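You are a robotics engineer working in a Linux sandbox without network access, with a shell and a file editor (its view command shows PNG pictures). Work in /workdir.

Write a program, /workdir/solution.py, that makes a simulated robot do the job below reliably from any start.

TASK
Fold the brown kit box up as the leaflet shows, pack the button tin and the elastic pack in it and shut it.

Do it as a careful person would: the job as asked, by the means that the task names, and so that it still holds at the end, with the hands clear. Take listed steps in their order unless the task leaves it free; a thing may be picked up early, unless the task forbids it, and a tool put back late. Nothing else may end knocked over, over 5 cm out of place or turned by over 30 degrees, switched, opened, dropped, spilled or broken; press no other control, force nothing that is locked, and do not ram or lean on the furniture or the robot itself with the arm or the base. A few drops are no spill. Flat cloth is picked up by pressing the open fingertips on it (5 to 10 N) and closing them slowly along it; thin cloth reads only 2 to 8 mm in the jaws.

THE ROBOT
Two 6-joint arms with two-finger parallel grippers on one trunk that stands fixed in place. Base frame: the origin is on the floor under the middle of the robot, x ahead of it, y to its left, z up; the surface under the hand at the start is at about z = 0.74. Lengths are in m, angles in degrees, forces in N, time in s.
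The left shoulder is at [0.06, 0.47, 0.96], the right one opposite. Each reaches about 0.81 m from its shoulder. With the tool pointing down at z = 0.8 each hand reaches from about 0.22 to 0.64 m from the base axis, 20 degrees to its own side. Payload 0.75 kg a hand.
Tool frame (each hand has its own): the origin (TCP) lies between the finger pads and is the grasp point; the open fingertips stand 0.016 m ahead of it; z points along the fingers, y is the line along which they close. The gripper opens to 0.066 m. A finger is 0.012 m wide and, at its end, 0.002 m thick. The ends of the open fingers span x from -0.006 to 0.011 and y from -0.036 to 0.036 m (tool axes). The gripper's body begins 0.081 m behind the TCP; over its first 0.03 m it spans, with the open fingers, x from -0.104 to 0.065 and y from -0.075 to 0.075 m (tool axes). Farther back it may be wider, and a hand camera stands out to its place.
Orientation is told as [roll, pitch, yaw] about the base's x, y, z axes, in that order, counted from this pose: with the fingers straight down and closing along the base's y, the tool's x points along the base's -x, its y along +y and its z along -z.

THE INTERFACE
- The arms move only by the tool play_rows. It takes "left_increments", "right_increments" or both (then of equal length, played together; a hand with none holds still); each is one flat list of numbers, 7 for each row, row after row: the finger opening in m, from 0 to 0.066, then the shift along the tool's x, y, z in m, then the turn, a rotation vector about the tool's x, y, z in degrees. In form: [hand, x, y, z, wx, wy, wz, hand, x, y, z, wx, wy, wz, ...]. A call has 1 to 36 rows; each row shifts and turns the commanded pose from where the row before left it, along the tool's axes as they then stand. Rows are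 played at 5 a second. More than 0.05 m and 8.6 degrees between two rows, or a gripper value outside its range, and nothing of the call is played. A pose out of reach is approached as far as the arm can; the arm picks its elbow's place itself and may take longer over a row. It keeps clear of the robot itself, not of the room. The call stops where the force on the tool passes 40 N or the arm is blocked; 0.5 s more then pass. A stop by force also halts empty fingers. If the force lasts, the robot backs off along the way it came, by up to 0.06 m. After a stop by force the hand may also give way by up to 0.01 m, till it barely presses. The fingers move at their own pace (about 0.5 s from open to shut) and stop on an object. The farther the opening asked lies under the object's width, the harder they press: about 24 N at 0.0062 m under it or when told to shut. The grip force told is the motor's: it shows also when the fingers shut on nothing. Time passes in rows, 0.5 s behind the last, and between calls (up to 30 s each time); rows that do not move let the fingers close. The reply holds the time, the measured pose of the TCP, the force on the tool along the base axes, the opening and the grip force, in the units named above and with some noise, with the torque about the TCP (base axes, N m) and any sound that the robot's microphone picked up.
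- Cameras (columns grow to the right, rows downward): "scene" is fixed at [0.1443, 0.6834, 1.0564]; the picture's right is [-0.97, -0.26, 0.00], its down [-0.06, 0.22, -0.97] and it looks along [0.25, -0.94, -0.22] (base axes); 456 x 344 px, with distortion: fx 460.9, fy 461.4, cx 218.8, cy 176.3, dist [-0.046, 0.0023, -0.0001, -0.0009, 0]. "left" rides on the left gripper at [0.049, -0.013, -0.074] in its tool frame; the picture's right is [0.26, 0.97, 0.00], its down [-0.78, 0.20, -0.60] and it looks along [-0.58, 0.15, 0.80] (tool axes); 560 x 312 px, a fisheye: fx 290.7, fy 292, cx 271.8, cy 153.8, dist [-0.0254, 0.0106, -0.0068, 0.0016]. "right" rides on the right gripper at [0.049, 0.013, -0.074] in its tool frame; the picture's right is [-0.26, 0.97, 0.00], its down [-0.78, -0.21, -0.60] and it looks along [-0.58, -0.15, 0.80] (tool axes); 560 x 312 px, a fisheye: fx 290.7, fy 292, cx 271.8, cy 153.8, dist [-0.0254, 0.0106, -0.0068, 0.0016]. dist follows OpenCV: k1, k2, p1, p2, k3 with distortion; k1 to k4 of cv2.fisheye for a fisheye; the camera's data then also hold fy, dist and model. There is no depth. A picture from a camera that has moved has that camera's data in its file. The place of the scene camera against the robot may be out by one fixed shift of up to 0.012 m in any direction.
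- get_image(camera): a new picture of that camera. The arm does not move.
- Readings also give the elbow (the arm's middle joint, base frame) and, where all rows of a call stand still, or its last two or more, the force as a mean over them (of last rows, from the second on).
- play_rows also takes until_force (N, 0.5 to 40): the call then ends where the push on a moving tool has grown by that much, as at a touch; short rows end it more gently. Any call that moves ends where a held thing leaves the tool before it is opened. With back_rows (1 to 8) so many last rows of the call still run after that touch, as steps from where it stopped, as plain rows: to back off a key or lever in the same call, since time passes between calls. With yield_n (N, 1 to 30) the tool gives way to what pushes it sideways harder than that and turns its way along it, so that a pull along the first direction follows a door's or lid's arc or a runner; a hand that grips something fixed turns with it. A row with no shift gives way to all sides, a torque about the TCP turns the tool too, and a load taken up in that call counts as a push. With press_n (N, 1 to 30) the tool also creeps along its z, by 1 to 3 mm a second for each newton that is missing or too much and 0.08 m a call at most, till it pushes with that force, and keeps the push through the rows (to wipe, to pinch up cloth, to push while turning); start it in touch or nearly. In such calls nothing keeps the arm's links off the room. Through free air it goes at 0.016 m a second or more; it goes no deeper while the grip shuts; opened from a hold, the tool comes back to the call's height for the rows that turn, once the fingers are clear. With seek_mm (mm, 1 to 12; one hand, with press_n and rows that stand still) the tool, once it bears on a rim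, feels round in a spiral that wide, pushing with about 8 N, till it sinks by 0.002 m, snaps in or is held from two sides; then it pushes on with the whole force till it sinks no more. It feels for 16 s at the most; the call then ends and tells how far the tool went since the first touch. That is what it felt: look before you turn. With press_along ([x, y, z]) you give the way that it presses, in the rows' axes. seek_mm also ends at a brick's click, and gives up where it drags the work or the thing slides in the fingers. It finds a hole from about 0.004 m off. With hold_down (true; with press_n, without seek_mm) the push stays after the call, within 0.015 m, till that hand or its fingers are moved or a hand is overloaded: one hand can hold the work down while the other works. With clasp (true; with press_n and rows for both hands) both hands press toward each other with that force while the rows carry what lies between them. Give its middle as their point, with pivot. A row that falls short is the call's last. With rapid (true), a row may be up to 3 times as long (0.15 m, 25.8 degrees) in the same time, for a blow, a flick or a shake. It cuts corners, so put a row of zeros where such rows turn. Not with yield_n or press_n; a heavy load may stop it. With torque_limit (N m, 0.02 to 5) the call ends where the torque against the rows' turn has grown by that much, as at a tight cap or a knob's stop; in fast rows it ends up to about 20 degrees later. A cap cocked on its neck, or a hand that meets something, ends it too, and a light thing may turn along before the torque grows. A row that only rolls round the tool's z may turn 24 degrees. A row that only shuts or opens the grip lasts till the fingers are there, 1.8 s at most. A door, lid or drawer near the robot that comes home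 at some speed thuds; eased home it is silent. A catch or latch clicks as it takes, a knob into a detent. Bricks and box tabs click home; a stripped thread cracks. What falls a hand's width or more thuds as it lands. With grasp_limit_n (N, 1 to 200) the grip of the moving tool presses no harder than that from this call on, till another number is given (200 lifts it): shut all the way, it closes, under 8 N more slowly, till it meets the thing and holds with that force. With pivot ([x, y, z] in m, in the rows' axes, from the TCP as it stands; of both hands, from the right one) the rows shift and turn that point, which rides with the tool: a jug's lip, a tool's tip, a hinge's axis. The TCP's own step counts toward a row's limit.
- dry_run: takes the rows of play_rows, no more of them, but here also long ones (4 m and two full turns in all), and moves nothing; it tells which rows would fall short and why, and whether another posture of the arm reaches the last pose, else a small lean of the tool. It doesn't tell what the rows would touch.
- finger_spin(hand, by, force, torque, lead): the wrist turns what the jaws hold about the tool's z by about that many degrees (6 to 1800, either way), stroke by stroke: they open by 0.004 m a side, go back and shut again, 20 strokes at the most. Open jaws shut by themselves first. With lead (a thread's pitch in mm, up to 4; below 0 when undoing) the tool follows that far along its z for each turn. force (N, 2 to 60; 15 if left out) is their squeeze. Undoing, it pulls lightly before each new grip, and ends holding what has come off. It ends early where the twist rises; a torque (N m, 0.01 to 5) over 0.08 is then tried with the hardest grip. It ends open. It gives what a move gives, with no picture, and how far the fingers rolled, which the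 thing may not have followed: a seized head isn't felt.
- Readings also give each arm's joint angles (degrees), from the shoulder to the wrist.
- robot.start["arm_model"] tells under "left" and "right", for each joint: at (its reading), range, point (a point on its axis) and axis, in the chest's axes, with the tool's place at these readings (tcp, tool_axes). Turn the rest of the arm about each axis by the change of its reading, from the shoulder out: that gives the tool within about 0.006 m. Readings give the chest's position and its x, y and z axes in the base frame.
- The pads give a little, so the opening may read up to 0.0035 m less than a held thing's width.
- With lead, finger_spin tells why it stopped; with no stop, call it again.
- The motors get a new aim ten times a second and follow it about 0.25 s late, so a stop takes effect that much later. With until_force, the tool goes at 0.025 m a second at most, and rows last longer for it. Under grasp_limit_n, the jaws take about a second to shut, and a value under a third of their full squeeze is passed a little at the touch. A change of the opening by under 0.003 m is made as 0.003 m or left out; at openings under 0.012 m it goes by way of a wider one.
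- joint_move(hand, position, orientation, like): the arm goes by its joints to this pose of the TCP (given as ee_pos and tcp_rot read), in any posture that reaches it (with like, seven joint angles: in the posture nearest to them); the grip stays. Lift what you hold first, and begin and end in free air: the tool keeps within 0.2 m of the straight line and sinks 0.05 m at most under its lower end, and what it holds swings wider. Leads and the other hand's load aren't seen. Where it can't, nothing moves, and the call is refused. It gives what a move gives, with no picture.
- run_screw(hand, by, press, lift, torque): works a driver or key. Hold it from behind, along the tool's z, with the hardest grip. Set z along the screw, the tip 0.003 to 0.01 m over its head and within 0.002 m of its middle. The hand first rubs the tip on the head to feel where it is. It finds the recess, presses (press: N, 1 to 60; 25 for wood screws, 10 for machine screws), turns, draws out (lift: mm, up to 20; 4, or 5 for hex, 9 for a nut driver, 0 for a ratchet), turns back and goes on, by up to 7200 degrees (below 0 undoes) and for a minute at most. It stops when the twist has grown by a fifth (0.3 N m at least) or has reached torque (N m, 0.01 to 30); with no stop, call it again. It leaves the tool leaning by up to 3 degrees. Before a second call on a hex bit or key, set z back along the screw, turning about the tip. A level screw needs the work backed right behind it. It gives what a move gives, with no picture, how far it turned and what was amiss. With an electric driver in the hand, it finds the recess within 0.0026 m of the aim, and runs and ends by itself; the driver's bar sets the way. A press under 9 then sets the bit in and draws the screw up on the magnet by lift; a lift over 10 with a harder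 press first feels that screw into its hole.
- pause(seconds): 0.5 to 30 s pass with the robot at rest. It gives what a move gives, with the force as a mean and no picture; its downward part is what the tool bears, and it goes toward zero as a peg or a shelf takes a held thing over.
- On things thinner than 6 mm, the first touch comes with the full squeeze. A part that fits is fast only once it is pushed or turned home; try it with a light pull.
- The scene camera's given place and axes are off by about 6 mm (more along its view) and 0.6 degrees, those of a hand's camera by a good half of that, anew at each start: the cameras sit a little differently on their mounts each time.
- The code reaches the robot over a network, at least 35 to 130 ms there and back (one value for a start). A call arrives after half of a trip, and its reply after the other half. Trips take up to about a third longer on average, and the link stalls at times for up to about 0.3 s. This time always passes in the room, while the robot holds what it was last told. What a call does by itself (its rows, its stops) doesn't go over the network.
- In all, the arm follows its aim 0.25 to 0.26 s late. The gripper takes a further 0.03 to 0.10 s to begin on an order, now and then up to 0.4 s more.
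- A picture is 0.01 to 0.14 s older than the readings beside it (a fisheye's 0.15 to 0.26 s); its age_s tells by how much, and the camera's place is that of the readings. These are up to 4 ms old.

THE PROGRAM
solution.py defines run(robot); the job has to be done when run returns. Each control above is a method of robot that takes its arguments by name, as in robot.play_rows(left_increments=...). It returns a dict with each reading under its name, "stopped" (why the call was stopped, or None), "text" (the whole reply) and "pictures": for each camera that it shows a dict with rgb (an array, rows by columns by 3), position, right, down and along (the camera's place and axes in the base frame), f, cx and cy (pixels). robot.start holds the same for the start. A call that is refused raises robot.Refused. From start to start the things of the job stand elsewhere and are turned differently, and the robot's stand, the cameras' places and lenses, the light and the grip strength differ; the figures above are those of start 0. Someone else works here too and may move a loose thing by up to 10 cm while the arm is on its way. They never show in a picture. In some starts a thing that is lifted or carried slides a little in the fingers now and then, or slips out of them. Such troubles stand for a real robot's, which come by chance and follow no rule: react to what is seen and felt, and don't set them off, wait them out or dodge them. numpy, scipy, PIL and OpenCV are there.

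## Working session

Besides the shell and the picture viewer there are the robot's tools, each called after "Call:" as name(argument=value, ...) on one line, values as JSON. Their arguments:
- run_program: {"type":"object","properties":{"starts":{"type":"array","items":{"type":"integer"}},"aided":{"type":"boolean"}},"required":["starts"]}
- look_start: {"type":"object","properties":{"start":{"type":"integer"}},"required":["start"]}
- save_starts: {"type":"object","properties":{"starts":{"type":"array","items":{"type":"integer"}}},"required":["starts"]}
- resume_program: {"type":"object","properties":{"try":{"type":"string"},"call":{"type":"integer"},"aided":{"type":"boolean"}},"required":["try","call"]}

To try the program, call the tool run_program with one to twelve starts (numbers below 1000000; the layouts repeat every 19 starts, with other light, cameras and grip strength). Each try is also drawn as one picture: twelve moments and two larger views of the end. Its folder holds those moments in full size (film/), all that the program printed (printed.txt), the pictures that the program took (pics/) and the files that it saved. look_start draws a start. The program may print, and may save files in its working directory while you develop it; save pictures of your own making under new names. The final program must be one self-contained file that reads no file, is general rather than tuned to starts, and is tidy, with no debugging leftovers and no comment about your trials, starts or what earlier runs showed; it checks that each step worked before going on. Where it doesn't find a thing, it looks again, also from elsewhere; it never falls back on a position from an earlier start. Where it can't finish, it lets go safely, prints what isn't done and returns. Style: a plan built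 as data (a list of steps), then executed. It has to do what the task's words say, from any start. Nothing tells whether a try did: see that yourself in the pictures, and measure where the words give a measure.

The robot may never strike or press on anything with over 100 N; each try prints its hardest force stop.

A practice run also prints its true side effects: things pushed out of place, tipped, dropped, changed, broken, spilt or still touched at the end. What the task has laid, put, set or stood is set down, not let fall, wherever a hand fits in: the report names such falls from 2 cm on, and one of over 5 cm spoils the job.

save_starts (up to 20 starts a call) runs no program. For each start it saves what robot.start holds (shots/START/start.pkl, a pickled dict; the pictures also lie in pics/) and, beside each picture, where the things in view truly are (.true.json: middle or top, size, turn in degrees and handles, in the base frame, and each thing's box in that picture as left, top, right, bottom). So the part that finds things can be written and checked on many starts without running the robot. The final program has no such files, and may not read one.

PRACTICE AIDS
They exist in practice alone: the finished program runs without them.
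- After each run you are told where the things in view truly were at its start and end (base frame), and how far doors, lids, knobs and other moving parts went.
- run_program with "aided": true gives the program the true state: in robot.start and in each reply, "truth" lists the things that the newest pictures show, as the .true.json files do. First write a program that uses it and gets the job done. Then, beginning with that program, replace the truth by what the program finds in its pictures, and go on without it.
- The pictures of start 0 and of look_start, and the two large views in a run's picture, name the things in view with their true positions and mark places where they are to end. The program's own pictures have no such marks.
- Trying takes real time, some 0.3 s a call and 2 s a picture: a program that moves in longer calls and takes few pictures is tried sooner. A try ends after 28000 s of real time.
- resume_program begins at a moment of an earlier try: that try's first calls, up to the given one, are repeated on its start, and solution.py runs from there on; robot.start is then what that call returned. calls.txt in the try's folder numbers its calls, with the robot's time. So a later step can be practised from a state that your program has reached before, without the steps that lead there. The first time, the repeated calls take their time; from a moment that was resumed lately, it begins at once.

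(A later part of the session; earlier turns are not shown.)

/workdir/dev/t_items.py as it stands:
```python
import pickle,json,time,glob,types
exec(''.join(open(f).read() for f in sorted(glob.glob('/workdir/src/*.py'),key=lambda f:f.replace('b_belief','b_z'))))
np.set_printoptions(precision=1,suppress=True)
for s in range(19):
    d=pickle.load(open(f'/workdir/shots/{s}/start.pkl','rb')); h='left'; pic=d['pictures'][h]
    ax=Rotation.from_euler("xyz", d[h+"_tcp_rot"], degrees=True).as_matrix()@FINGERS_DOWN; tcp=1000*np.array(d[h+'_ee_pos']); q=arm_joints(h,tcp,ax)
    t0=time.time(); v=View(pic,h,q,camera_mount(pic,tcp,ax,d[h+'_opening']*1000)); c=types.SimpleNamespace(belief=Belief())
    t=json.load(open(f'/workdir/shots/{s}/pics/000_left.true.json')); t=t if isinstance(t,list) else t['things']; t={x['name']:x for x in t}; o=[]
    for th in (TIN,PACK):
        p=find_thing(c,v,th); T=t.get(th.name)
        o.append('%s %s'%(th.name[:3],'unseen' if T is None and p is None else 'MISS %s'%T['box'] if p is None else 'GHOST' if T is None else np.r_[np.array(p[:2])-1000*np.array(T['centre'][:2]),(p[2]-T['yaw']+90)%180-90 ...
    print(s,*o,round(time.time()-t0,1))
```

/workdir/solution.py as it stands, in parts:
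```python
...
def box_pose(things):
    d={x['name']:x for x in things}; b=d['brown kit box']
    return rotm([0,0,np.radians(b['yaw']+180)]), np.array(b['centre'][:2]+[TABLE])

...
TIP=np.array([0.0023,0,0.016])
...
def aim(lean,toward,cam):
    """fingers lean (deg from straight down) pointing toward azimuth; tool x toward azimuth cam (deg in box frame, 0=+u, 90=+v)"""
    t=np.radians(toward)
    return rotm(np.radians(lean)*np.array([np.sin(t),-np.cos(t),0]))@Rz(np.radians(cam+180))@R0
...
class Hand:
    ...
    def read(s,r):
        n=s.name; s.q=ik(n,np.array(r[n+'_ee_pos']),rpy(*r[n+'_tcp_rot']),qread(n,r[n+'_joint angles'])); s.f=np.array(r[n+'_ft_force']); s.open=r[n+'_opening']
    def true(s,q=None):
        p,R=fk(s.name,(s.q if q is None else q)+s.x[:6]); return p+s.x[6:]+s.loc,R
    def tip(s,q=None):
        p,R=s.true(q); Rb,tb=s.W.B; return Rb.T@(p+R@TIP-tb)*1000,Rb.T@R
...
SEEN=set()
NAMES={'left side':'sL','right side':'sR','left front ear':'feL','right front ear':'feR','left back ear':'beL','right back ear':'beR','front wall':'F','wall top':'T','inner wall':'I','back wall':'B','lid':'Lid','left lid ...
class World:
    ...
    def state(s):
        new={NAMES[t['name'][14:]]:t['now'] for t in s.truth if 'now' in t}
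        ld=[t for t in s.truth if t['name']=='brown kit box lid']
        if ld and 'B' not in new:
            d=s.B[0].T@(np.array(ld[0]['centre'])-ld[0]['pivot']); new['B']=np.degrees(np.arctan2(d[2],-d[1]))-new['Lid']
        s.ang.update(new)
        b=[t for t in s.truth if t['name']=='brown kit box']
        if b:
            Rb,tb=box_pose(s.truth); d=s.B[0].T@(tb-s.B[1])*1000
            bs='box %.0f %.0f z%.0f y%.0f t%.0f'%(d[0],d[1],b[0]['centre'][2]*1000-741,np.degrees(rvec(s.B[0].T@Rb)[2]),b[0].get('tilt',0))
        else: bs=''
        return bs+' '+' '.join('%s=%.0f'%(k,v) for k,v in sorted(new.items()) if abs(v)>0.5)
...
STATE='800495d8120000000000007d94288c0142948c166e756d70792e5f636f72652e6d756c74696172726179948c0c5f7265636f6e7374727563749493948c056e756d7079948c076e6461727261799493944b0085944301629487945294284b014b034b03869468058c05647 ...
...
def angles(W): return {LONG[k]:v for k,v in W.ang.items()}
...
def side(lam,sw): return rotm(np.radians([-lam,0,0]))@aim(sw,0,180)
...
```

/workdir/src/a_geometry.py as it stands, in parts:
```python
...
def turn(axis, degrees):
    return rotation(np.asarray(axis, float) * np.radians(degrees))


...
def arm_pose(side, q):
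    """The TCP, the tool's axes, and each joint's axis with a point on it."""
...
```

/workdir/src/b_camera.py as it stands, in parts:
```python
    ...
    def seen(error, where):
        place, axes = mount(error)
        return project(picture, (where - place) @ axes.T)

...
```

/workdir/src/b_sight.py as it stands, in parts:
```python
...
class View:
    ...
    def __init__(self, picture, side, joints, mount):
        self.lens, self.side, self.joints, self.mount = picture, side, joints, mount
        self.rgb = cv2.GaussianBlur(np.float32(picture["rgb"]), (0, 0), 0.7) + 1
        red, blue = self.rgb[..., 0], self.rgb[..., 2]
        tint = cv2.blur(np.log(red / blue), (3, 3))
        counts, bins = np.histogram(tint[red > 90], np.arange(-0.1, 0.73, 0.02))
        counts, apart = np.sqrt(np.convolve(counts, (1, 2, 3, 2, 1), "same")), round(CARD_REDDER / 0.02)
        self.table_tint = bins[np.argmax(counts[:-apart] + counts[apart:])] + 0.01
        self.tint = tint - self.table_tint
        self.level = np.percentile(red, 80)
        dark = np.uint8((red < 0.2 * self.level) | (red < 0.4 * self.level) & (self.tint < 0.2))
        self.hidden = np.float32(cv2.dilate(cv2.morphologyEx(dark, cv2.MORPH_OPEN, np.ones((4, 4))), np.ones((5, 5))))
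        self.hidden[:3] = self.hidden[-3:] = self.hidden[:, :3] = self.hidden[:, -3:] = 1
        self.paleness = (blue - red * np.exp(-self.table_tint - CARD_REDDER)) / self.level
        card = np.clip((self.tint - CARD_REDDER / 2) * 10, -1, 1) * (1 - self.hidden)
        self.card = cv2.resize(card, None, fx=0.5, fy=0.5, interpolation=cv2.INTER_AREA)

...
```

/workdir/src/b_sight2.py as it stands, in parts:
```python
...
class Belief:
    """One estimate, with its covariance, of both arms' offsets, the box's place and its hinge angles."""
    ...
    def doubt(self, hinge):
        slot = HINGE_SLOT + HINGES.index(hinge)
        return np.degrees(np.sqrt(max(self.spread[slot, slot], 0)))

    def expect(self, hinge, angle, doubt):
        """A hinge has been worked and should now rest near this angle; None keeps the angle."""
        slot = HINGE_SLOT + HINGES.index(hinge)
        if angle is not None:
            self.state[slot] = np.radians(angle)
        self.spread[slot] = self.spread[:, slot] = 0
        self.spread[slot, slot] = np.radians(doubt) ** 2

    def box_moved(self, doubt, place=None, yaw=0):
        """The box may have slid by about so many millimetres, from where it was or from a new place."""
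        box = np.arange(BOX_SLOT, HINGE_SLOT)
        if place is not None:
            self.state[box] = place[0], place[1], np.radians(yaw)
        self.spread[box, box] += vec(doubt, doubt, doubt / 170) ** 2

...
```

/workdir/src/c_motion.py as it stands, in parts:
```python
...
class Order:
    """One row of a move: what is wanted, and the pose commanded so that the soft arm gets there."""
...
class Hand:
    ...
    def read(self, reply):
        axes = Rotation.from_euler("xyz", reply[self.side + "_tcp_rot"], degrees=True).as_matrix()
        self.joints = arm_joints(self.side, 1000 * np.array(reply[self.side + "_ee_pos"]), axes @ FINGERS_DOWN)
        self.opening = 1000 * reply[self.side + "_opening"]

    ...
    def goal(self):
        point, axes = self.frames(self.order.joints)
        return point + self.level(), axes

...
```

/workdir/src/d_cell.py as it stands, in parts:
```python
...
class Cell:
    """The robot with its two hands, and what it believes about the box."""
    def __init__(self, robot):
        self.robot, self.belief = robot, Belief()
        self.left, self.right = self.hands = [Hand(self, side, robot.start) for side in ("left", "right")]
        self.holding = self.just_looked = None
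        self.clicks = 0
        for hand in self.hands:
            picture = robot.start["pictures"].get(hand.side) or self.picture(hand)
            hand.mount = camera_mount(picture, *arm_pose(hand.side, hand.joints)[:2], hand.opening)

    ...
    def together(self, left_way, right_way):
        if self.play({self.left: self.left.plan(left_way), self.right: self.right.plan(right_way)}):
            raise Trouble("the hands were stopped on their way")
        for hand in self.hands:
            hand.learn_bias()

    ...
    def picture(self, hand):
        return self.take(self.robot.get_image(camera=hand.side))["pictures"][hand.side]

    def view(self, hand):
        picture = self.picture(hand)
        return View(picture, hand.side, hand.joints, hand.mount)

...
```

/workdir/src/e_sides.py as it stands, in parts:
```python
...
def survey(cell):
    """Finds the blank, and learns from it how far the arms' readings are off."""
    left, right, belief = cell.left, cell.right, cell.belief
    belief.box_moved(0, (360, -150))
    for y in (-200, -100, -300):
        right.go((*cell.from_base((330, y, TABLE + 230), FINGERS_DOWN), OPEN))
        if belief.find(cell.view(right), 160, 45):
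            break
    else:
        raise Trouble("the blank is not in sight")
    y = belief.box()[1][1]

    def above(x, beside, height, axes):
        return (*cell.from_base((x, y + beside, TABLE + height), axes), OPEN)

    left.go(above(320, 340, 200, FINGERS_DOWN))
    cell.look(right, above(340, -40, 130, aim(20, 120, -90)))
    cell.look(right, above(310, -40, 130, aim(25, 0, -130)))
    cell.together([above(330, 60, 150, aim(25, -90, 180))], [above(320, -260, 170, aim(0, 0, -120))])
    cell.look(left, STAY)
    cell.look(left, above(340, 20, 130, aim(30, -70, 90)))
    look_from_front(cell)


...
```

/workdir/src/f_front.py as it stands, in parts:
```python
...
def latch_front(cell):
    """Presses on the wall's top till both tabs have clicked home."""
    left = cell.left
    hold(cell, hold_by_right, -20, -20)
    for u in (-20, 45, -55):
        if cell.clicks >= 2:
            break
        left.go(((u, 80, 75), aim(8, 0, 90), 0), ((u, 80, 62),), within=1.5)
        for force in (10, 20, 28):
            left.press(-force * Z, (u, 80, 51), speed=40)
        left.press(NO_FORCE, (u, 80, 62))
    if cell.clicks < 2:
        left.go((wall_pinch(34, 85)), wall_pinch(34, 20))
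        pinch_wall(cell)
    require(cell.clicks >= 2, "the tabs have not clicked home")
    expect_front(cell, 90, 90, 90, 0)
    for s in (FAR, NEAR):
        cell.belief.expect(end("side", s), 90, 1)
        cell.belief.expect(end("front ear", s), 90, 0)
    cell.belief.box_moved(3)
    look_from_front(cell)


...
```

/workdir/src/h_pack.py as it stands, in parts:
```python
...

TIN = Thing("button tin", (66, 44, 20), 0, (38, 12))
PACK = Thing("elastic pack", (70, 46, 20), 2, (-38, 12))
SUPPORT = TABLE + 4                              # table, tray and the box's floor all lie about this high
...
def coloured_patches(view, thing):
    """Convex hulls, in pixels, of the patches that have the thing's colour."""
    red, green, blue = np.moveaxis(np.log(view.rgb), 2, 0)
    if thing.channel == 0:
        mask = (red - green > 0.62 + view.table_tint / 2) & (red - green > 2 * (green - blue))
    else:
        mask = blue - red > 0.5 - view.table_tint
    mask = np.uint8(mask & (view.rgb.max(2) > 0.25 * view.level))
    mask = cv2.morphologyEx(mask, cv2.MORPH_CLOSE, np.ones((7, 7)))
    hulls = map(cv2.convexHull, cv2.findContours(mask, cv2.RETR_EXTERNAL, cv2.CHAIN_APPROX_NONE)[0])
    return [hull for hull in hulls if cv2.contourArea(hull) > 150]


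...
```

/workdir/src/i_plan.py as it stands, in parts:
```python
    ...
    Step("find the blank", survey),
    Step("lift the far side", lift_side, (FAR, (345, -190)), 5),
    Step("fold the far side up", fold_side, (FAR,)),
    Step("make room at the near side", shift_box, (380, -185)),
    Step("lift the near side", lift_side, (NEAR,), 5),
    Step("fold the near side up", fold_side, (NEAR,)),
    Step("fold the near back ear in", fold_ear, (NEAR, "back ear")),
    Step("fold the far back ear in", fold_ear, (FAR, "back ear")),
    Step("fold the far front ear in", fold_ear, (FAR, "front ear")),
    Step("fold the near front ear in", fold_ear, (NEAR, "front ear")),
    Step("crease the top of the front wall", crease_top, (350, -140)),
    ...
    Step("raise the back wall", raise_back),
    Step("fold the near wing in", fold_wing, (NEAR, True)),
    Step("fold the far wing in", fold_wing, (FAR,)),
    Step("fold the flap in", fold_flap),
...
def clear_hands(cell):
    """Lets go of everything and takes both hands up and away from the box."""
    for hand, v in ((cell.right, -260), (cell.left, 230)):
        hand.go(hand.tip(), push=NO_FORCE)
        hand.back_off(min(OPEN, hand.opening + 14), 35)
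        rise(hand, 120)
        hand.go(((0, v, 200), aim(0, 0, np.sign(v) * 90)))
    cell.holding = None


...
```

View /workdir/v/a.png

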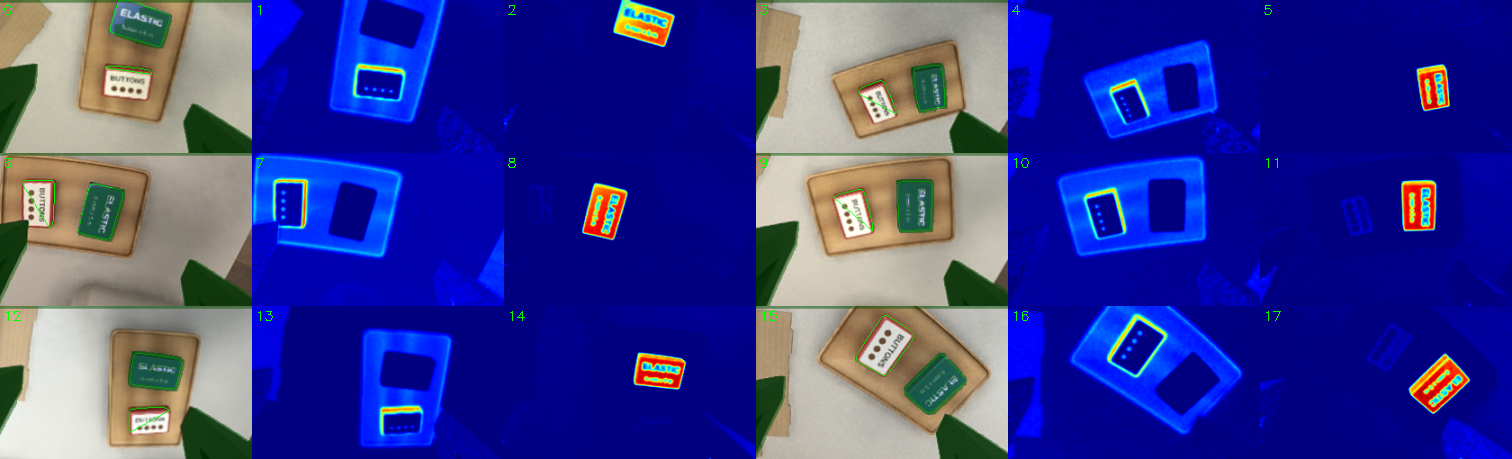

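```bash
cd /workdir; python3 - <<'E'
p='src/h_pack.py'; s=open(p).read()
s=s.replace("""        mask = (red - green > 0.62 + view.table_tint / 2) & (red - green > 2 * (green - blue))
""","""        redness = (red - green) - 0.8 * (green - blue)
        mask = (redness - np.median(redness[view.hidden == 0]) > 0.17) & (red - green > 0.2)
""")
open(p,'w').write(s)
p='src/b_sight.py'; s=open(p).read()
s=s.replace("""        dark = np.uint8((red < 0.2 * self.level) | (red < 0.4 * self.level) & (self.tint < 0.2))
""","""        bright = self.rgb.max(2) / self.level
        dark = np.uint8((bright < 0.2) | (bright < 0.4) & (-0.5 < self.tint) & (self.tint < 0.2))
""")
open(p,'w').write(s)
E
python3 dev/t_items.py
```

```text
0 but MISS [245, -34, 318, 23] ela [ 2.1 -2.5 -2. ] 0.1
1 but [20.2  7.5 86.5] ela [12.5 22.2  4.5] 0.1
2 but [21.5 15.4 -2. ] ela [18.4 16.9 -4.5] 0.1
3 but [-7.9 -5.8 -2. ] ela [-1.8 -0.8 -1. ] 0.1
4 but [-1.9  1.3  0.5] ela [-0.1  2.3  5. ] 0.1
5 but [13.4 -6.1 -1.5] ela [17.8 -4.  -2. ] 0.1
6 but [-8.6 11.3 -1. ] ela [-7.7 12.7  3. ] 0.1
7 but [-12.1  -4.3   1. ] ela [-7.9 -4.7  6.5] 0.1
8 but [-21.    4.7   4. ] ela [-11.6   3.    2.5] 0.1
9 but [-13.  -11.8   0.5] ela [-10.6 -12.7   5. ] 0.1
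10 but [-12.2 -10.5   2. ] ela [-18.3 -15.2   2.5] 0.1
11 but [-4.6 -3.9  3.5] ela [-8.8 -4.1  2. ] 0.1
12 but [19.8  4.5 -2.5] ela [17.6  7.7 -5. ] 0.1
13 but [13.1 17.5  0.5] ela [11.2 15.9  5.5] 0.1
14 but [10.8 10.2  0. ] ela MISS [239, -42, 316, 33] 0.1
15 but [-10.    6.1   1. ] ela [-7.5  7.  -3. ] 0.1
16 but [-1.1 -8.8 -0.5] ela [ 0.3 -8.3  0. ] 0.1
17 but [-12.  -23.4   0. ] ela [-10.5 -23.    1. ] 0.1
18 but [ 5.1 -7.3  1. ] ela [ 3.6 -8.   1. ] 0.1
```

```bash
cd /workdir; cat > dev/aid.py <<'E'


# ---- development only
import pickle, sys, time, traceback
np.set_printoptions(precision=1, suppress=True, linewidth=200)
LOG=open('log.txt','w')
def log(*a): LOG.write(' '.join(' '.join(str(x) for x in a).split()).replace('[ ','[')+'\n'); LOG.flush()
TN={'left side':'far side','right side':'near side','left front ear':'far front ear','right front ear':'near front ear','left back ear':'far back ear','right back ear':'near back ear','front wall':'front','wall top':'top','inner wall':'inner','back wall':'back','lid':'lid','left lid wing':'far wing','right lid wing':'near wing','lid flap':'flap'}
SN={'far side':'sF','near side':'sN','far front ear':'feF','near front ear':'feN','far back ear':'beF','near back ear':'beN','front':'F','top':'T','inner':'I','back':'B','lid':'Lid','far wing':'wF','near wing':'wN','flap':'Fl'}
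class Proxy:
    def __init__(s,r): s.r=r; s.start=r.start; s.Refused=r.Refused; s.n=0; s.truth=r.start.get('truth',[]); s.last=r.start; s.ang={}; s.shown={}; s.seen=set(); s.looks=[]; s.off=None; s.box=None; s.things={}; s.update()
    def update(s):
        d={t['name']:t for t in s.truth}; s.now={TN[n[14:]]:t['now'] for n,t in d.items() if 'now' in t and n[14:] in TN}; s.things.update(d)
        if 'brown kit box' in d: b=d['brown kit box']; s.box=np.r_[1000*np.array(b['centre'][:2]),b['yaw']%360-180]; s.tilt=b.get('tilt',0)
        ld=d.get('brown kit box lid')
        if ld and 'back' not in s.now and s.box is not None:
            e=turn(Z,s.box[2]).T@(np.array(ld['centre'])-ld['pivot']); s.now['back']=(np.degrees(np.arctan2(e[2],-e[1]))+90)%360-90-s.now['lid']
        s.ang.update(s.now)
    def __getattr__(s,name):
        def call(**k):
            s.n+=1; r=getattr(s.r,name)(**k)
            if name=='dry_run':
                if 'short' in r['text']: log('SHORT',r['text'][:330])
                return r
            s.last=r; s.truth=r.get('truth',[]); s.update()
            if r['stopped']: log('STOP',r['stopped'][:70])
            for l in r['text'].split('\n'):
                if l.startswith('heard'): log('HEARD',l[:80])
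                elif not l.startswith(('left_','right_','chest','clock','truth')) and l.strip() and l[:25] not in s.seen: s.seen.add(l[:25]); log('TEXT',l[:160])
            return r
        return call
    def news(s):
        o=[]
        if s.box is not None and np.abs(s.box-s.shown.get('box',999)).max()>1.5: s.shown['box']=s.box; o.append('box %.0f %.0f %.0f'%tuple(s.box))
        if s.box is not None and s.tilt>1: o.append('tilt %.0f'%s.tilt)
        for k,v in s.ang.items():
            if abs(v-s.shown.get(k,0))>1.5: s.shown[k]=v; o.append('%s=%.0f'%(SN[k],v))
        for n in ('button tin','elastic pack'):
            if n in s.things:
                p=np.r_[1000*np.array(s.things[n]['centre']),s.things[n]['yaw'],s.things[n].get('tilt',0)]
                if np.abs(p-s.shown.get(n,999)).max()>2: s.shown[n]=p; o.append(n[:3]+str(p.round().astype(int)))
        return ' '.join(o)
def caller():
    for f in traceback.extract_stack()[:-2][::-1]:
        if f.name not in('go','press','back_off','look','rise','wait','_go'): return '%s:%d'%(f.name[:12],f.lineno)
_g=Hand.go
def _go(h,*w,**k):
    _g(h,*w,**k); R=h.cell.robot; I=lambda x:np.round(x).astype(int)
    log(' ',caller(),h.side[0],I(h.tip()[0]),'e',I(h.tip()[0]-h.goal()[0]),'f',I(R.last[h.side+'_ft_force']),'g%.1f'%h.opening,R.news())
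Hand.go=_go
_w=Cell.wait
def _wait(c,t): _w(c,t); log('  wait',c.robot.news())
Cell.wait=_wait
_o=Belief.observe
def _observe(b,v):
    R=PROXY; before=b.state.copy(),b.spread.copy(); t0=time.time(); good=_o(b,v)
    R.looks.append(dict(step=R.step,side=v.side,joints=v.joints,mount=v.mount,lens={k:x for k,x in v.lens.items() if k!='rgb'},png=cv2.imencode('.png',v.lens['rgb'])[1],before=before,after=b.state.copy(),good=good,box=R.box,ang=dict(R.ang),now=dict(R.now),off=R.off))
    if R.box is None: log('LOOK',v.side[0],good,b.last); return good
    est=np.r_[b.state[18:20],np.degrees(b.state[20])]; e=est-R.box-(0 if R.off is None else R.off); A=b.angles()
    bad={k:A[k]-x for k,x in R.now.items() if abs(A[k]-x)>2.5}
    log('LOOK',len(R.looks)-1,v.side[0],'ok' if good else 'FAIL',*b.last,'err',e,*['%s %.0f/%.0f~%.0f'%(SN[k],A[k],R.now[k],b.doubt(k)) for k in bad])
    if FIX and R.off is not None:
        if not good or np.abs(e[:2]).max()>FIX or abs(e[2])>3:
            t=R.box+R.off; b.state=b.state.copy(); b.state[18:21]=t[0],t[1],np.radians(t[2]); log('FIXED box'); good=True
        for k,x in bad.items():
            if abs(x)>FIX: b.expect(k,R.now[k],3); log('FIXED',k)
    return good
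Belief.observe=_observe
_f=find_thing
def find_thing(c,v,th):
    p=_f(c,v,th); T=PROXY.things.get(th.name)
    PROXY.looks.append(dict(step=PROXY.step,thing=th.name,side=v.side,joints=v.joints,mount=v.mount,lens={k:x for k,x in v.lens.items() if k!='rgb'},png=cv2.imencode('.png',v.lens['rgb'])[1],before=(c.belief.state.copy(),c.belief.spread.copy()),pose=p,true=T))
    log('THING',len(PROXY.looks)-1,th.name,p and np.array(p),*([np.r_[np.array(p[:2])-1000*np.array(T['centre'][:2]),(p[2]-T['yaw']+90)%180-90]] if p and T else [])); return p
_co=carry_out
def carry_out(cell,step):
    R=cell.robot; k=PLAN_ALL.index(step); R.step=k
    if k==STOP_AT: raise SystemExit
    if k==1 and R.off is None and R.box is not None: R.off=np.r_[cell.belief.state[18:20],np.degrees(cell.belief.state[20])]-R.box; log('off',R.off,'L',np.degrees(cell.belief.state[:6]),'R',np.degrees(cell.belief.state[9:15]))
    H=lambda h:{**{a:x for a,x in h.__dict__.items() if a not in('cell','order')},'order':dict(h.order.__dict__)}
    open('cp_%d.txt'%k,'w').write(pickle.dumps(dict(k=k,n=R.n,off=R.off,ang=R.ang,state=cell.belief.state,spread=cell.belief.spread,L=H(cell.left),R=H(cell.right),holding=cell.holding and cell.holding.__name__,more={a:x for a,x in cell.__dict__.items() if a not in('robot','belief','left','right','hands','holding','just_looked')})).hex())
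    log('STEP',k,step.title,'call',R.n,'t %.0f'%R.last['clock'])
    return _co(cell,step)
PLAN_ALL=list(PLAN); _run=run; _print=print; _init=Cell.__init__
def print(*a): log('PRINT',*a); _print(*a)
def _resume(c,robot):
    d=pickle.loads(bytes.fromhex(STATE)); c.robot=robot; c.belief=Belief(); c.belief.state,c.belief.spread=d['state'],d['spread']; robot.n=d['n']; robot.off=d['off']; robot.ang={**d['ang'],**robot.ang}
    c.left,c.right=c.hands=[Hand.__new__(Hand),Hand.__new__(Hand)]; c.__dict__.update(d['more']); c.holding=d['holding'] and globals()[d['holding']]; c.just_looked=None
    for h,k in zip(c.hands,'LR'): h.__dict__.update(d[k]); h.cell=c; h.order=Order(**d[k]['order'])
def run(robot):
    global PROXY
    PROXY=Proxy(robot); PROXY.step=0
    if STATE: Cell.__init__=_resume; PLAN[:]=PLAN_ALL[pickle.loads(bytes.fromhex(STATE))['k']:]
    try: _run(PROXY)
    except SystemExit: pass
    except BaseException: log('CRASH',traceback.format_exc()[-700:]); _print('CRASH')
    log('END t %.0f'%PROXY.last['clock'],*['%s=%.0f'%(SN[k],v) for k,v in PROXY.ang.items()]); pickle.dump(PROXY.looks,open('looks.pkl','wb'))
E
cat > dev/b.sh <<'E'
#!/bin/bash
# b.sh FIX STOP_AT [run_dir step] : build solution.py with the development aid
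cd /workdir; { cat $(ls src/*.py | LC_ALL=C sort); echo "FIX=$1; STOP_AT=$2"; if [ -n "$3" ]; then echo "STATE='$(cat runs/$3*/cp_$4.txt)'"; else echo "STATE=None"; fi; cat dev/aid.py; } > solution.py
[ -n "$3" ] && ls -d runs/$3* && grep "^STEP $4 " runs/$3*/log.txt; python3 -c "compile(open('solution.py').read(),'s','exec')"
E
chmod +x dev/b.sh
cat > dev/mock2.py <<'E'
"""runs src without the robot: reach and joint margins. args: start numbers"""
import sys,pickle,glob,json,traceback
exec(compile(''.join(open(f).read() for f in sorted(glob.glob('/workdir/src/*.py'))),'src','exec'))
def require(*a): pass
st={}
def play(c,moves):
    c.just_looked=None
    for h,os_ in moves.items():
        f=[x for x in traceback.extract_stack() if x.name not in('go','press','back_off','look','rise','play','settle','together')][-1]
        for o in os_:
            p,R,ax,pt=arm_pose(h.side,o.joints); q=np.degrees(o.joints); tip=p+R@TIP
            low=min((p+R@vec(x,y,z))[2] for x in(-104,65) for y in(-75,75) for z in(-81,-111))-740
            for k,v,bad in (('q4',q[4],q[4]<18),('q4hi',-q[4],q[4]>120),('D',-np.linalg.norm(pt[3]-pt[0]),np.linalg.norm(pt[3]-pt[0])>580),('low',low,low<20),('q5',-abs(q[5]),abs(q[5])>165),('q3',-abs(q[3]),abs(q[3])>150),('x',tip[0],tip[0]<240 and tip[2]<860)):
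                if bad: key='%s %s %s'%(f.name,h.side[0],k); st[key]=min(st.get(key,999),v)
        h.order=os_[-1]; h.joints=h.order.joints; h.opening=h.order.opening; c.t+=len(os_)*.2+.7
Cell.play=play; Cell.view=lambda c,h:None; Belief.observe=lambda b,v:True; holds=lambda *a:True
def wait(c,t): c.t+=t
Cell.wait=wait
for s in map(int,sys.argv[1:]):
    T={}
    for cam in ('scene','left','right'):
        t=json.load(open(f'/workdir/shots/{s}/pics/000_{cam}.true.json')); T.update({x['name']:x for x in (t if isinstance(t,list) else t['things'])})
    class Rob: start=pickle.load(open(f'/workdir/shots/{s}/start.pkl','rb'))
    b=T['brown kit box']; Belief.find=lambda B,*a:B.box_moved(1,1000*np.array(b['centre']),b['yaw']%360-180) or True
    find_thing=lambda c,v,th:(*(1000*np.array(T[th.name]['centre'][:2])),T[th.name]['yaw'])
    c=Cell(Rob); c.t=0; c.clicks=0; st.clear()
    for step in PLAN:
        try: step.action(c,*step.arguments)
        except Trouble as e: print(s,step.title,e)
    clear_hands(c)
    print(s,'t %.0f'%c.t,'; '.join('%s %.0f'%(k,abs(v)) for k,v in st.items()))
E
python3 dev/mock2.py 6 0 3 10 15 16 17 18
```

```text
6 click the tabs home the left hand cannot reach [23. 80. 71.] of the box
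6 t 659 tilt_side r q4 16; fold_ear r q5 169; crease_top l low 16; pinch_wall l D 581; latch_front l D 588; hold_by_wall l D 586; fold_flap r low 16
0 find the blank the left hand cannot reach [ -1.  88. 155.] of the box
0 click the tabs home the left hand cannot reach [23. 80. 71.] of the box
0 t 653 tilt_side r q4 16; fold_ear r q5 169; crease_top l low 16; pinch_wall l D 581; latch_front l D 588; hold_by_wall l D 586; fold_flap r low 16
3 click the tabs home the left hand cannot reach [23. 80. 71.] of the box
3 t 659 pinch_ear r D 585; tilt_side r q4 16; fold_ear r q5 169; crease_top l low 16; pinch_wall l D 581; latch_front l D 588; hold_by_wall l D 586; fold_flap r low 16
10 click the tabs home the left hand cannot reach [23. 80. 71.] of the box
10 t 664 tilt_side r q4 16; fold_ear r q5 169; crease_top l low 16; pinch_wall l D 581; latch_front l D 588; hold_by_wall l D 586; fold_flap r low 16
15 click the tabs home the left hand cannot reach [23. 80. 71.] of the box
15 t 666 tilt_side r q4 16; fold_ear r q5 169; crease_top l low 16; pinch_wall l D 581; latch_front l D 588; hold_by_wall l D 586; fold_flap r low 16
16 find the blank the left hand cannot reach [-55.  88. 155.] of the box
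16 click the tabs home the left hand cannot reach [23. 80. 71.] of the box
16 t 648 tilt_side r q4 16; fold_ear r q5 169; crease_top l low 16; pinch_wall l D 581; latch_front l D 588; hold_by_wall l D 586; fold_flap r low 16; hover_over l D 592; pack l D 588
17 find the blank the left hand cannot reach [-15.  91. 155.] of the box
17 click the tabs home the left hand cannot reach [23. 80. 71.] of the box
17 t 647 tilt_side r q4 16; fold_ear r q5 169; crease_top l low 16; pinch_wall l D 581; latch_front l D 588; hold_by_wall l D 586; fold_flap r low 16
18 click the tabs home the left hand cannot reach [23. 80. 71.] of the box
18 t 667 tilt_side r q4 16; fold_ear r q5 169; crease_top l low 16; pinch_wall l D 581; latch_front l D 588; hold_by_wall l D 586; fold_flap r low 16
```

```bash
cd /workdir; python3 - <<'E'
p='src/e_sides.py'; s=open(p).read()
s=s.replace("""    cell.together([above(330, 60, 150, aim(25, -90, 180))], [above(320, -260, 170, aim(0, 0, -120))])
""","""    aside = max(0, -120 - y)
    cell.together([above(330, 60 + aside, 150, aim(25, -90, 180))], [above(320, -260, 170, aim(0, 0, -120))])
""").replace("above(340, 20, 130, aim(30, -70, 90))","above(340, 20 + aside, 130, aim(30, -70, 90))")
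open(p,'w').write(s)
p='src/f_front.py'; s=open(p).read()
s=s.replace("for u in (-20, 45, -55):","for u in (-20, -50, -10):")
open(p,'w').write(s)
E
python3 dev/mock2.py 0 16 17 | cut -c1-150; dev/b.sh 7 6
```

```text
0 t 711 tilt_side r q4 16; fold_ear r q5 169; crease_top l low 16; pinch_wall l D 581; latch_front l D 592; fold_flap r low 16
16 t 706 tilt_side r q4 16; fold_ear r q5 169; crease_top l low 16; pinch_wall l D 581; latch_front l D 592; fold_flap r low 16; hover_over l D 592; p
17 t 705 tilt_side r q4 16; fold_ear r q5 169; crease_top l low 16; pinch_wall l D 581; latch_front l D 592; fold_flap r low 16
```

Call:
run_program(starts=[6,0], aided=true)

```text
start 6: the program crashed; ended at 2 s after 3 calls; force stops 0; side effects: none; picture: runs/072_start6/film.png
truly, at the start (base frame, m): brown kit box middle [0.377, -0.12, 0.741], turned 161.0 degrees; button tin middle [0.428, 0.218, 0.755], turned 29.0 degrees; brown kit box inside top [0.377, -0.122, 0.743], turned 161.0 degrees; elastic pack middle [0.393, 0.294, 0.755], turned 20.0 degrees; notions tray middle [0.411, 0.256, 0.746], turned 25.0 degrees; brown kit box right side middle [0.262, -0.082, 0.741], turned to 0.0 degrees (shut 90.0, open 0.0); brown kit box front wall middle [0.412, -0.015, 0.741], turned to -0.0 degrees (shut 90.0, open 0.0); brown kit box right front ear middle [0.298, 0.025, 0.741], turned to -0.0 degrees (shut 90.0, open 0.0); brown kit box wall top middle [0.421, 0.011, 0.741], turned to -0.0 degrees (shut 90.0, open 0.0); brown kit box back wall middle [0.342, -0.226, 0.741], turned to -0.0 degrees (shut 90.0, open 0.0); brown kit box inner wall middle [0.43, 0.037, 0.741], turned to -0.0 degrees (shut 90.0, open 0.0); brown kit box right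 back ear middle [0.227, -0.187, 0.741], turned to 0.0 degrees (shut 90.0, open 0.0); brown kit box left side middle [0.492, -0.159, 0.741], turned to 0.0 degrees (shut 90.0, open 0.0); brown kit box left front ear middle [0.528, -0.052, 0.741], turned to -0.0 degrees (shut 90.0, open 0.0); brown kit box left back ear middle [0.457, -0.264, 0.741], turned to 0.0 degrees (shut 90.0, open 0.0); brown kit box lid middle [0.308, -0.326, 0.741], turned to -0.0 degrees (shut 90.0, open 0.0)
truly, at the end (base frame, m): brown kit box middle [0.377, -0.12, 0.741], turned 161.0 degrees; button tin middle [0.428, 0.218, 0.755], turned 29.0 degrees; brown kit box inside top [0.377, -0.122, 0.743], turned 161.0 degrees; elastic pack middle [0.393, 0.294, 0.755], turned 20.0 degrees; brown kit box back wall middle [0.342, -0.226, 0.741], turned to -0.0 degrees (shut 90.0, open 0.0); brown kit box right back ear middle [0.227, -0.187, 0.741], turned to 0.0 degrees (shut 90.0, open 0.0); brown kit box lid middle [0.308, -0.326, 0.741], turned to -0.0 degrees (shut 90.0, open 0.0); brown kit box left back ear middle [0.457, -0.264, 0.741], turned to 0.0 degrees (shut 90.0, open 0.0); brown kit box right side middle [0.262, -0.082, 0.741], turned to 0.0 degrees (shut 90.0, open 0.0); notions tray middle [0.411, 0.256, 0.746], turned 25.0 degrees; brown kit box left side middle [0.492, -0.159, 0.741], turned to 0.0 degrees (shut 90.0, open 0.0); brown kit box right lid wing middle [0.202, -0.294, 0.741], turned to 0.0 degrees (shut 90.0, open 0.0); brown kit box left lid wing middle [0.412, -0.365, 0.741], turned to 0.0 degrees (shut 90.0, open 0.0); brown kit box front wall middle [0.412, -0.015, 0.741], turned to -0.0 degrees (shut 90.0, open 0.0); brown kit box right front ear middle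 [0.298, 0.025, 0.741], turned to -0.0 degrees (shut 90.0, open 0.0); brown kit box wall top middle [0.421, 0.011, 0.741], turned to -0.0 degrees (shut 90.0, open 0.0)
truly, parts that move: brown kit box right side turns from 90 (shut) to 0 (open) degrees: 0 at the start, 0 to 0 on the way, 0 at the end; brown kit box front wall turns from 90 (shut) to 0 (open) degrees: -0 at the start, -0 to -0 on the way, -0 at the end; brown kit box right front ear turns from 90 (shut) to 0 (open) degrees: -0 at the start, -0 to -0 on the way, -0 at the end; brown kit box wall top turns from 90 (shut) to 0 (open) degrees: -0 at the start, -0 to -0 on the way, -0 at the end; brown kit box back wall turns from 90 (shut) to 0 (open) degrees: -0 at the start, -0 to -0 on the way, -0 at the end; brown kit box inner wall turns from 90 (shut) to 0 (open) degrees: -0 at the start, -0 to -0 on the way, -0 at the end; brown kit box right back ear turns from 90 (shut) to 0 (open) degrees: 0 at the start, 0 to 0 on the way, 0 at the end; brown kit box left side turns from 90 (shut) to 0 (open) degrees: 0 at the start, 0 to 0 on the way, 0 at the end
CRASH
Traceback (most recent call last):
  File "solution.py", line 1706, in run
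    log('END t %.0f'%PROXY.last['clock'],*['%s=%.0f'%(SN[k],v) for k,v in PROXY.ang.items()]); pickle.dump(PROXY.looks,open('looks.pkl','wb'))
                     ~~~~~~~~~~^^^^^^^^^
KeyError: 'clock'

start 0: the program crashed; ended at 2 s after 3 calls; force stops 0; side effects: none; picture: runs/072_start0/film.png
truly, at the start (base frame, m): brown kit box middle [0.327, -0.231, 0.741], turned 178.0 degrees; button tin middle [0.308, 0.124, 0.755], turned -98.0 degrees; brown kit box inside top [0.327, -0.232, 0.743], turned 178.0 degrees; elastic pack middle [0.39, 0.106, 0.755], turned -107.0 degrees; brown kit box left side middle [0.448, -0.234, 0.741], turned to 0.0 degrees (shut 90.0, open 0.0); brown kit box back wall middle [0.324, -0.342, 0.741], turned to -0.0 degrees (shut 90.0, open 0.0); brown kit box front wall middle [0.33, -0.12, 0.741], turned to -0.0 degrees (shut 90.0, open 0.0); brown kit box left back ear middle [0.445, -0.345, 0.741], turned to 0.0 degrees (shut 90.0, open 0.0); brown kit box left front ear middle [0.451, -0.122, 0.741], turned to -0.0 degrees (shut 90.0, open 0.0); notions tray middle [0.349, 0.115, 0.746], turned -102.0 degrees; brown kit box wall top middle [0.331, -0.092, 0.741], turned to -0.0 degrees (shut 90.0, open 0.0); brown kit box right side middle [0.206, -0.227, 0.741], turned to 0.0 degrees (shut 90.0, open 0.0); brown kit box inner wall middle [0.332, -0.064, 0.741], turned to -0.0 degrees (shut 90.0, open 0.0); brown kit box right back ear middle [0.203, -0.338, 0.741], turned to 0.0 degrees (shut 90.0, open 0.0); brown kit box right front ear middle [0.21, -0.115, 0.741], turned to -0.0 degrees (shut 90.0, open 0.0); brown kit box lid middle [0.321, -0.448, 0.741], turned to 0.0 degrees (shut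 90.0, open 0.0)
truly, at the end (base frame, m): brown kit box middle [0.327, -0.231, 0.741], turned 178.0 degrees; button tin middle [0.308, 0.124, 0.755], turned -98.0 degrees; brown kit box inside top [0.327, -0.232, 0.743], turned 178.0 degrees; elastic pack middle [0.39, 0.106, 0.755], turned -107.0 degrees; brown kit box front wall middle [0.33, -0.12, 0.741], turned to -0.0 degrees (shut 90.0, open 0.0); brown kit box wall top middle [0.331, -0.092, 0.741], turned to -0.0 degrees (shut 90.0, open 0.0); brown kit box left side middle [0.448, -0.234, 0.741], turned to 0.0 degrees (shut 90.0, open 0.0); notions tray middle [0.349, 0.115, 0.746], turned -102.0 degrees; brown kit box right side middle [0.206, -0.227, 0.741], turned to 0.0 degrees (shut 90.0, open 0.0); brown kit box inner wall middle [0.332, -0.064, 0.741], turned to -0.0 degrees (shut 90.0, open 0.0); brown kit box left front ear middle [0.451, -0.122, 0.741], turned to -0.0 degrees (shut 90.0, open 0.0); brown kit box back wall middle [0.324, -0.342, 0.741], turned to -0.0 degrees (shut 90.0, open 0.0); brown kit box right front ear middle [0.21, -0.115, 0.741], turned to -0.0 degrees (shut 90.0, open 0.0); brown kit box left back ear middle [0.445, -0.345, 0.741], turned to 0.0 degrees (shut 90.0, open 0.0); brown kit box right back ear middle [0.203, -0.338, 0.741], turned to 0.0 degrees (shut 90.0, open 0.0); brown kit box lid middle [0.321, -0.448, 0.741], turned to 0.0 degrees (shut 90.0, open 0.0)
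truly, parts that move: brown kit box left side turns from 90 (shut) to 0 (open) degrees: 0 at the start, 0 to 0 on the way, 0 at the end; brown kit box back wall turns from 90 (shut) to 0 (open) degrees: -0 at the start, -0 to -0 on the way, -0 at the end; brown kit box front wall turns from 90 (shut) to 0 (open) degrees: -0 at the start, -0 to -0 on the way, -0 at the end; brown kit box left back ear turns from 90 (shut) to 0 (open) degrees: 0 at the start, 0 to 0 on the way, 0 at the end; brown kit box left front ear turns from 90 (shut) to 0 (open) degrees: -0 at the start, -0 to -0 on the way, -0 at the end; brown kit box wall top turns from 90 (shut) to 0 (open) degrees: -0 at the start, -0 to -0 on the way, -0 at the end; brown kit box right side turns from 90 (shut) to 0 (open) degrees: 0 at the start, 0 to 0 on the way, 0 at the end; brown kit box inner wall turns from 90 (shut) to 0 (open) degrees: -0 at the start, -0 to -0 on the way, -0 at the end
CRASH
Traceback (most recent call last):
  File "solution.py", line 1706, in run
    log('END t %.0f'%PROXY.last['clock'],*['%s=%.0f'%(SN[k],v) for k,v in PROXY.ang.items()]); pickle.dump(PROXY.looks,open('looks.pkl','wb'))
                     ~~~~~~~~~~^^^^^^^^^
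KeyError: 'clock'
```

```bash
cd /workdir; tail -3 runs/072_start6/log.txt | cut -c1-900; sed -i 's/return self.take(self.robot.get_image(camera=hand.side))\["pictures"\]\[hand.side\]/return self.robot.get_image(camera=hand.side)["pictures"][hand.side]/' src/d_cell.py; sed -i "s/s.last=r; s.truth=r.get/s.last=r if 'clock' in r else s.last; s.truth=r.get/" dev/aid.py; dev/b.sh 7 6
```

```text
survey:925 r [-29 -50 228] e [1 0 -2] f [6 8 1] g65.9 box 377 -120 -19 but[428 218 755 29 0] ela[393 294 755 20 0]
TEXT taken
CRASH ^^^ File "solution.py", line 926, in survey if belief.find(cell.view(right), 160, 45): ~~~~~~~~~^^^^^^^ File "solution.py", line 821, in view picture = self.picture(hand) File "solution.py", line 818, in picture return self.take(self.robot.get_image(camera=hand.side))["pictures"][hand.side] ~~~~~~~~~^^^^^^^^^^^^^^^^^^^^^^^^^^^^^^^^^^^^^^^^ File "solution.py", line 777, in take hand.read(reply) ~~~~~~~~~^^^^^^^ File "solution.py", line 595, in read axes = Rotation.from_euler("xyz", reply[self.side + "_tcp_rot"], degrees=True).as_matrix() ~~~~~^^^^^^^^^^^^^^^^^^^^^^^^ KeyError: 'left_tcp_rot'
```

Call:
run_program(starts=[6], aided=true)

```text
start 6: the program ran to its end; ended at 153 s after 110 calls; force stops 0; side effects: kit box is still touched; picture: runs/073_start6/film.png
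truly, at the start (base frame, m): brown kit box middle [0.377, -0.12, 0.741], turned 161.0 degrees; button tin middle [0.428, 0.218, 0.755], turned 29.0 degrees; brown kit box inside top [0.377, -0.122, 0.743], turned 161.0 degrees; elastic pack middle [0.393, 0.294, 0.755], turned 20.0 degrees; notions tray middle [0.411, 0.256, 0.746], turned 25.0 degrees; brown kit box right side middle [0.262, -0.082, 0.741], turned to 0.0 degrees (shut 90.0, open 0.0); brown kit box front wall middle [0.412, -0.015, 0.741], turned to -0.0 degrees (shut 90.0, open 0.0); brown kit box right front ear middle [0.298, 0.025, 0.741], turned to -0.0 degrees (shut 90.0, open 0.0); brown kit box wall top middle [0.421, 0.011, 0.741], turned to -0.0 degrees (shut 90.0, open 0.0); brown kit box back wall middle [0.342, -0.226, 0.741], turned to -0.0 degrees (shut 90.0, open 0.0); brown kit box inner wall middle [0.43, 0.037, 0.741], turned to -0.0 degrees (shut 90.0, open 0.0); brown kit box right back ear middle [0.227, -0.187, 0.741], turned to 0.0 degrees (shut 90.0, open 0.0); brown kit box left side middle [0.492, -0.159, 0.741], turned to 0.0 degrees (shut 90.0, open 0.0); brown kit box left front ear middle [0.528, -0.052, 0.741], turned to -0.0 degrees (shut 90.0, open 0.0); brown kit box left back ear middle [0.457, -0.264, 0.741], turned to 0.0 degrees (shut 90.0, open 0.0); brown kit box lid middle [0.308, -0.326, 0.741], turned to -0.0 degrees (shut 90.0, open 0.0)
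truly, at the end (base frame, m): brown kit box middle [0.385, -0.17, 0.741], turned -179.0 degrees; button tin middle [0.428, 0.218, 0.755], turned 29.0 degrees; brown kit box inside top [0.385, -0.172, 0.743], turned -179.0 degrees; elastic pack middle [0.393, 0.294, 0.755], turned 20.0 degrees; brown kit box front wall middle [0.384, -0.059, 0.742], turned to 0.1 degrees (shut 90.0, open 0.0); brown kit box wall top middle [0.383, -0.031, 0.742], turned to 0.0 degrees (shut 90.0, open 0.0); brown kit box right side middle [0.288, -0.171, 0.766], turned to 88.1 degrees (shut 90.0, open 0.0); brown kit box right front ear middle [0.278, -0.06, 0.766], turned to -16.7 degrees (shut 90.0, open 0.0); brown kit box inner wall middle [0.383, -0.003, 0.742], turned to -0.0 degrees (shut 90.0, open 0.0); brown kit box left side middle [0.483, -0.169, 0.766], turned to 87.3 degrees (shut 90.0, open 0.0); brown kit box left front ear middle [0.489, -0.057, 0.766], turned to -14.8 degrees (shut 90.0, open 0.0); brown kit box back wall middle [0.386, -0.281, 0.742], turned to 0.1 degrees (shut 90.0, open 0.0); brown kit box right back ear middle [0.281, -0.281, 0.766], turned to -16.7 degrees (shut 90.0, open 0.0); brown kit box lid middle [0.388, -0.387, 0.742], turned to -0.1 degrees (shut 90.0, open 0.0); brown kit box left back ear middle [0.491, -0.278, 0.766], turned to -14.7 degrees (shut 90.0, open 0.0); brown kit box lid flap middle [0.389, -0.489, 0.742], turned to 0.0 degrees (shut 90.0, open 0.0)
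truly, parts that move: brown kit box right side turns from 90 (shut) to 0 (open) degrees: 0 at the start, -0.1 to 148.4 on the way, 88.1 at the end; brown kit box front wall turns from 90 (shut) to 0 (open) degrees: -0 at the start, -0 to 0.5 on the way, 0.1 at the end; brown kit box right front ear turns from 90 (shut) to 0 (open) degrees: -0 at the start, -35.4 to 0.3 on the way, -16.7 at the end; brown kit box wall top turns from 90 (shut) to 0 (open) degrees: -0 at the start, -0 to -0 on the way, 0 at the end; brown kit box back wall turns from 90 (shut) to 0 (open) degrees: -0 at the start, -0.5 to 0.7 on the way, 0.1 at the end; brown kit box inner wall turns from 90 (shut) to 0 (open) degrees: -0 at the start, -0 to -0 on the way, -0 at the end; brown kit box right back ear turns from 90 (shut) to 0 (open) degrees: 0 at the start, -35.4 to 1.2 on the way, -16.7 at the end; brown kit box left side turns from 90 (shut) to 0 (open) degrees: 0 at the start, 0 to 148 on the way, 87.3 at the end
```

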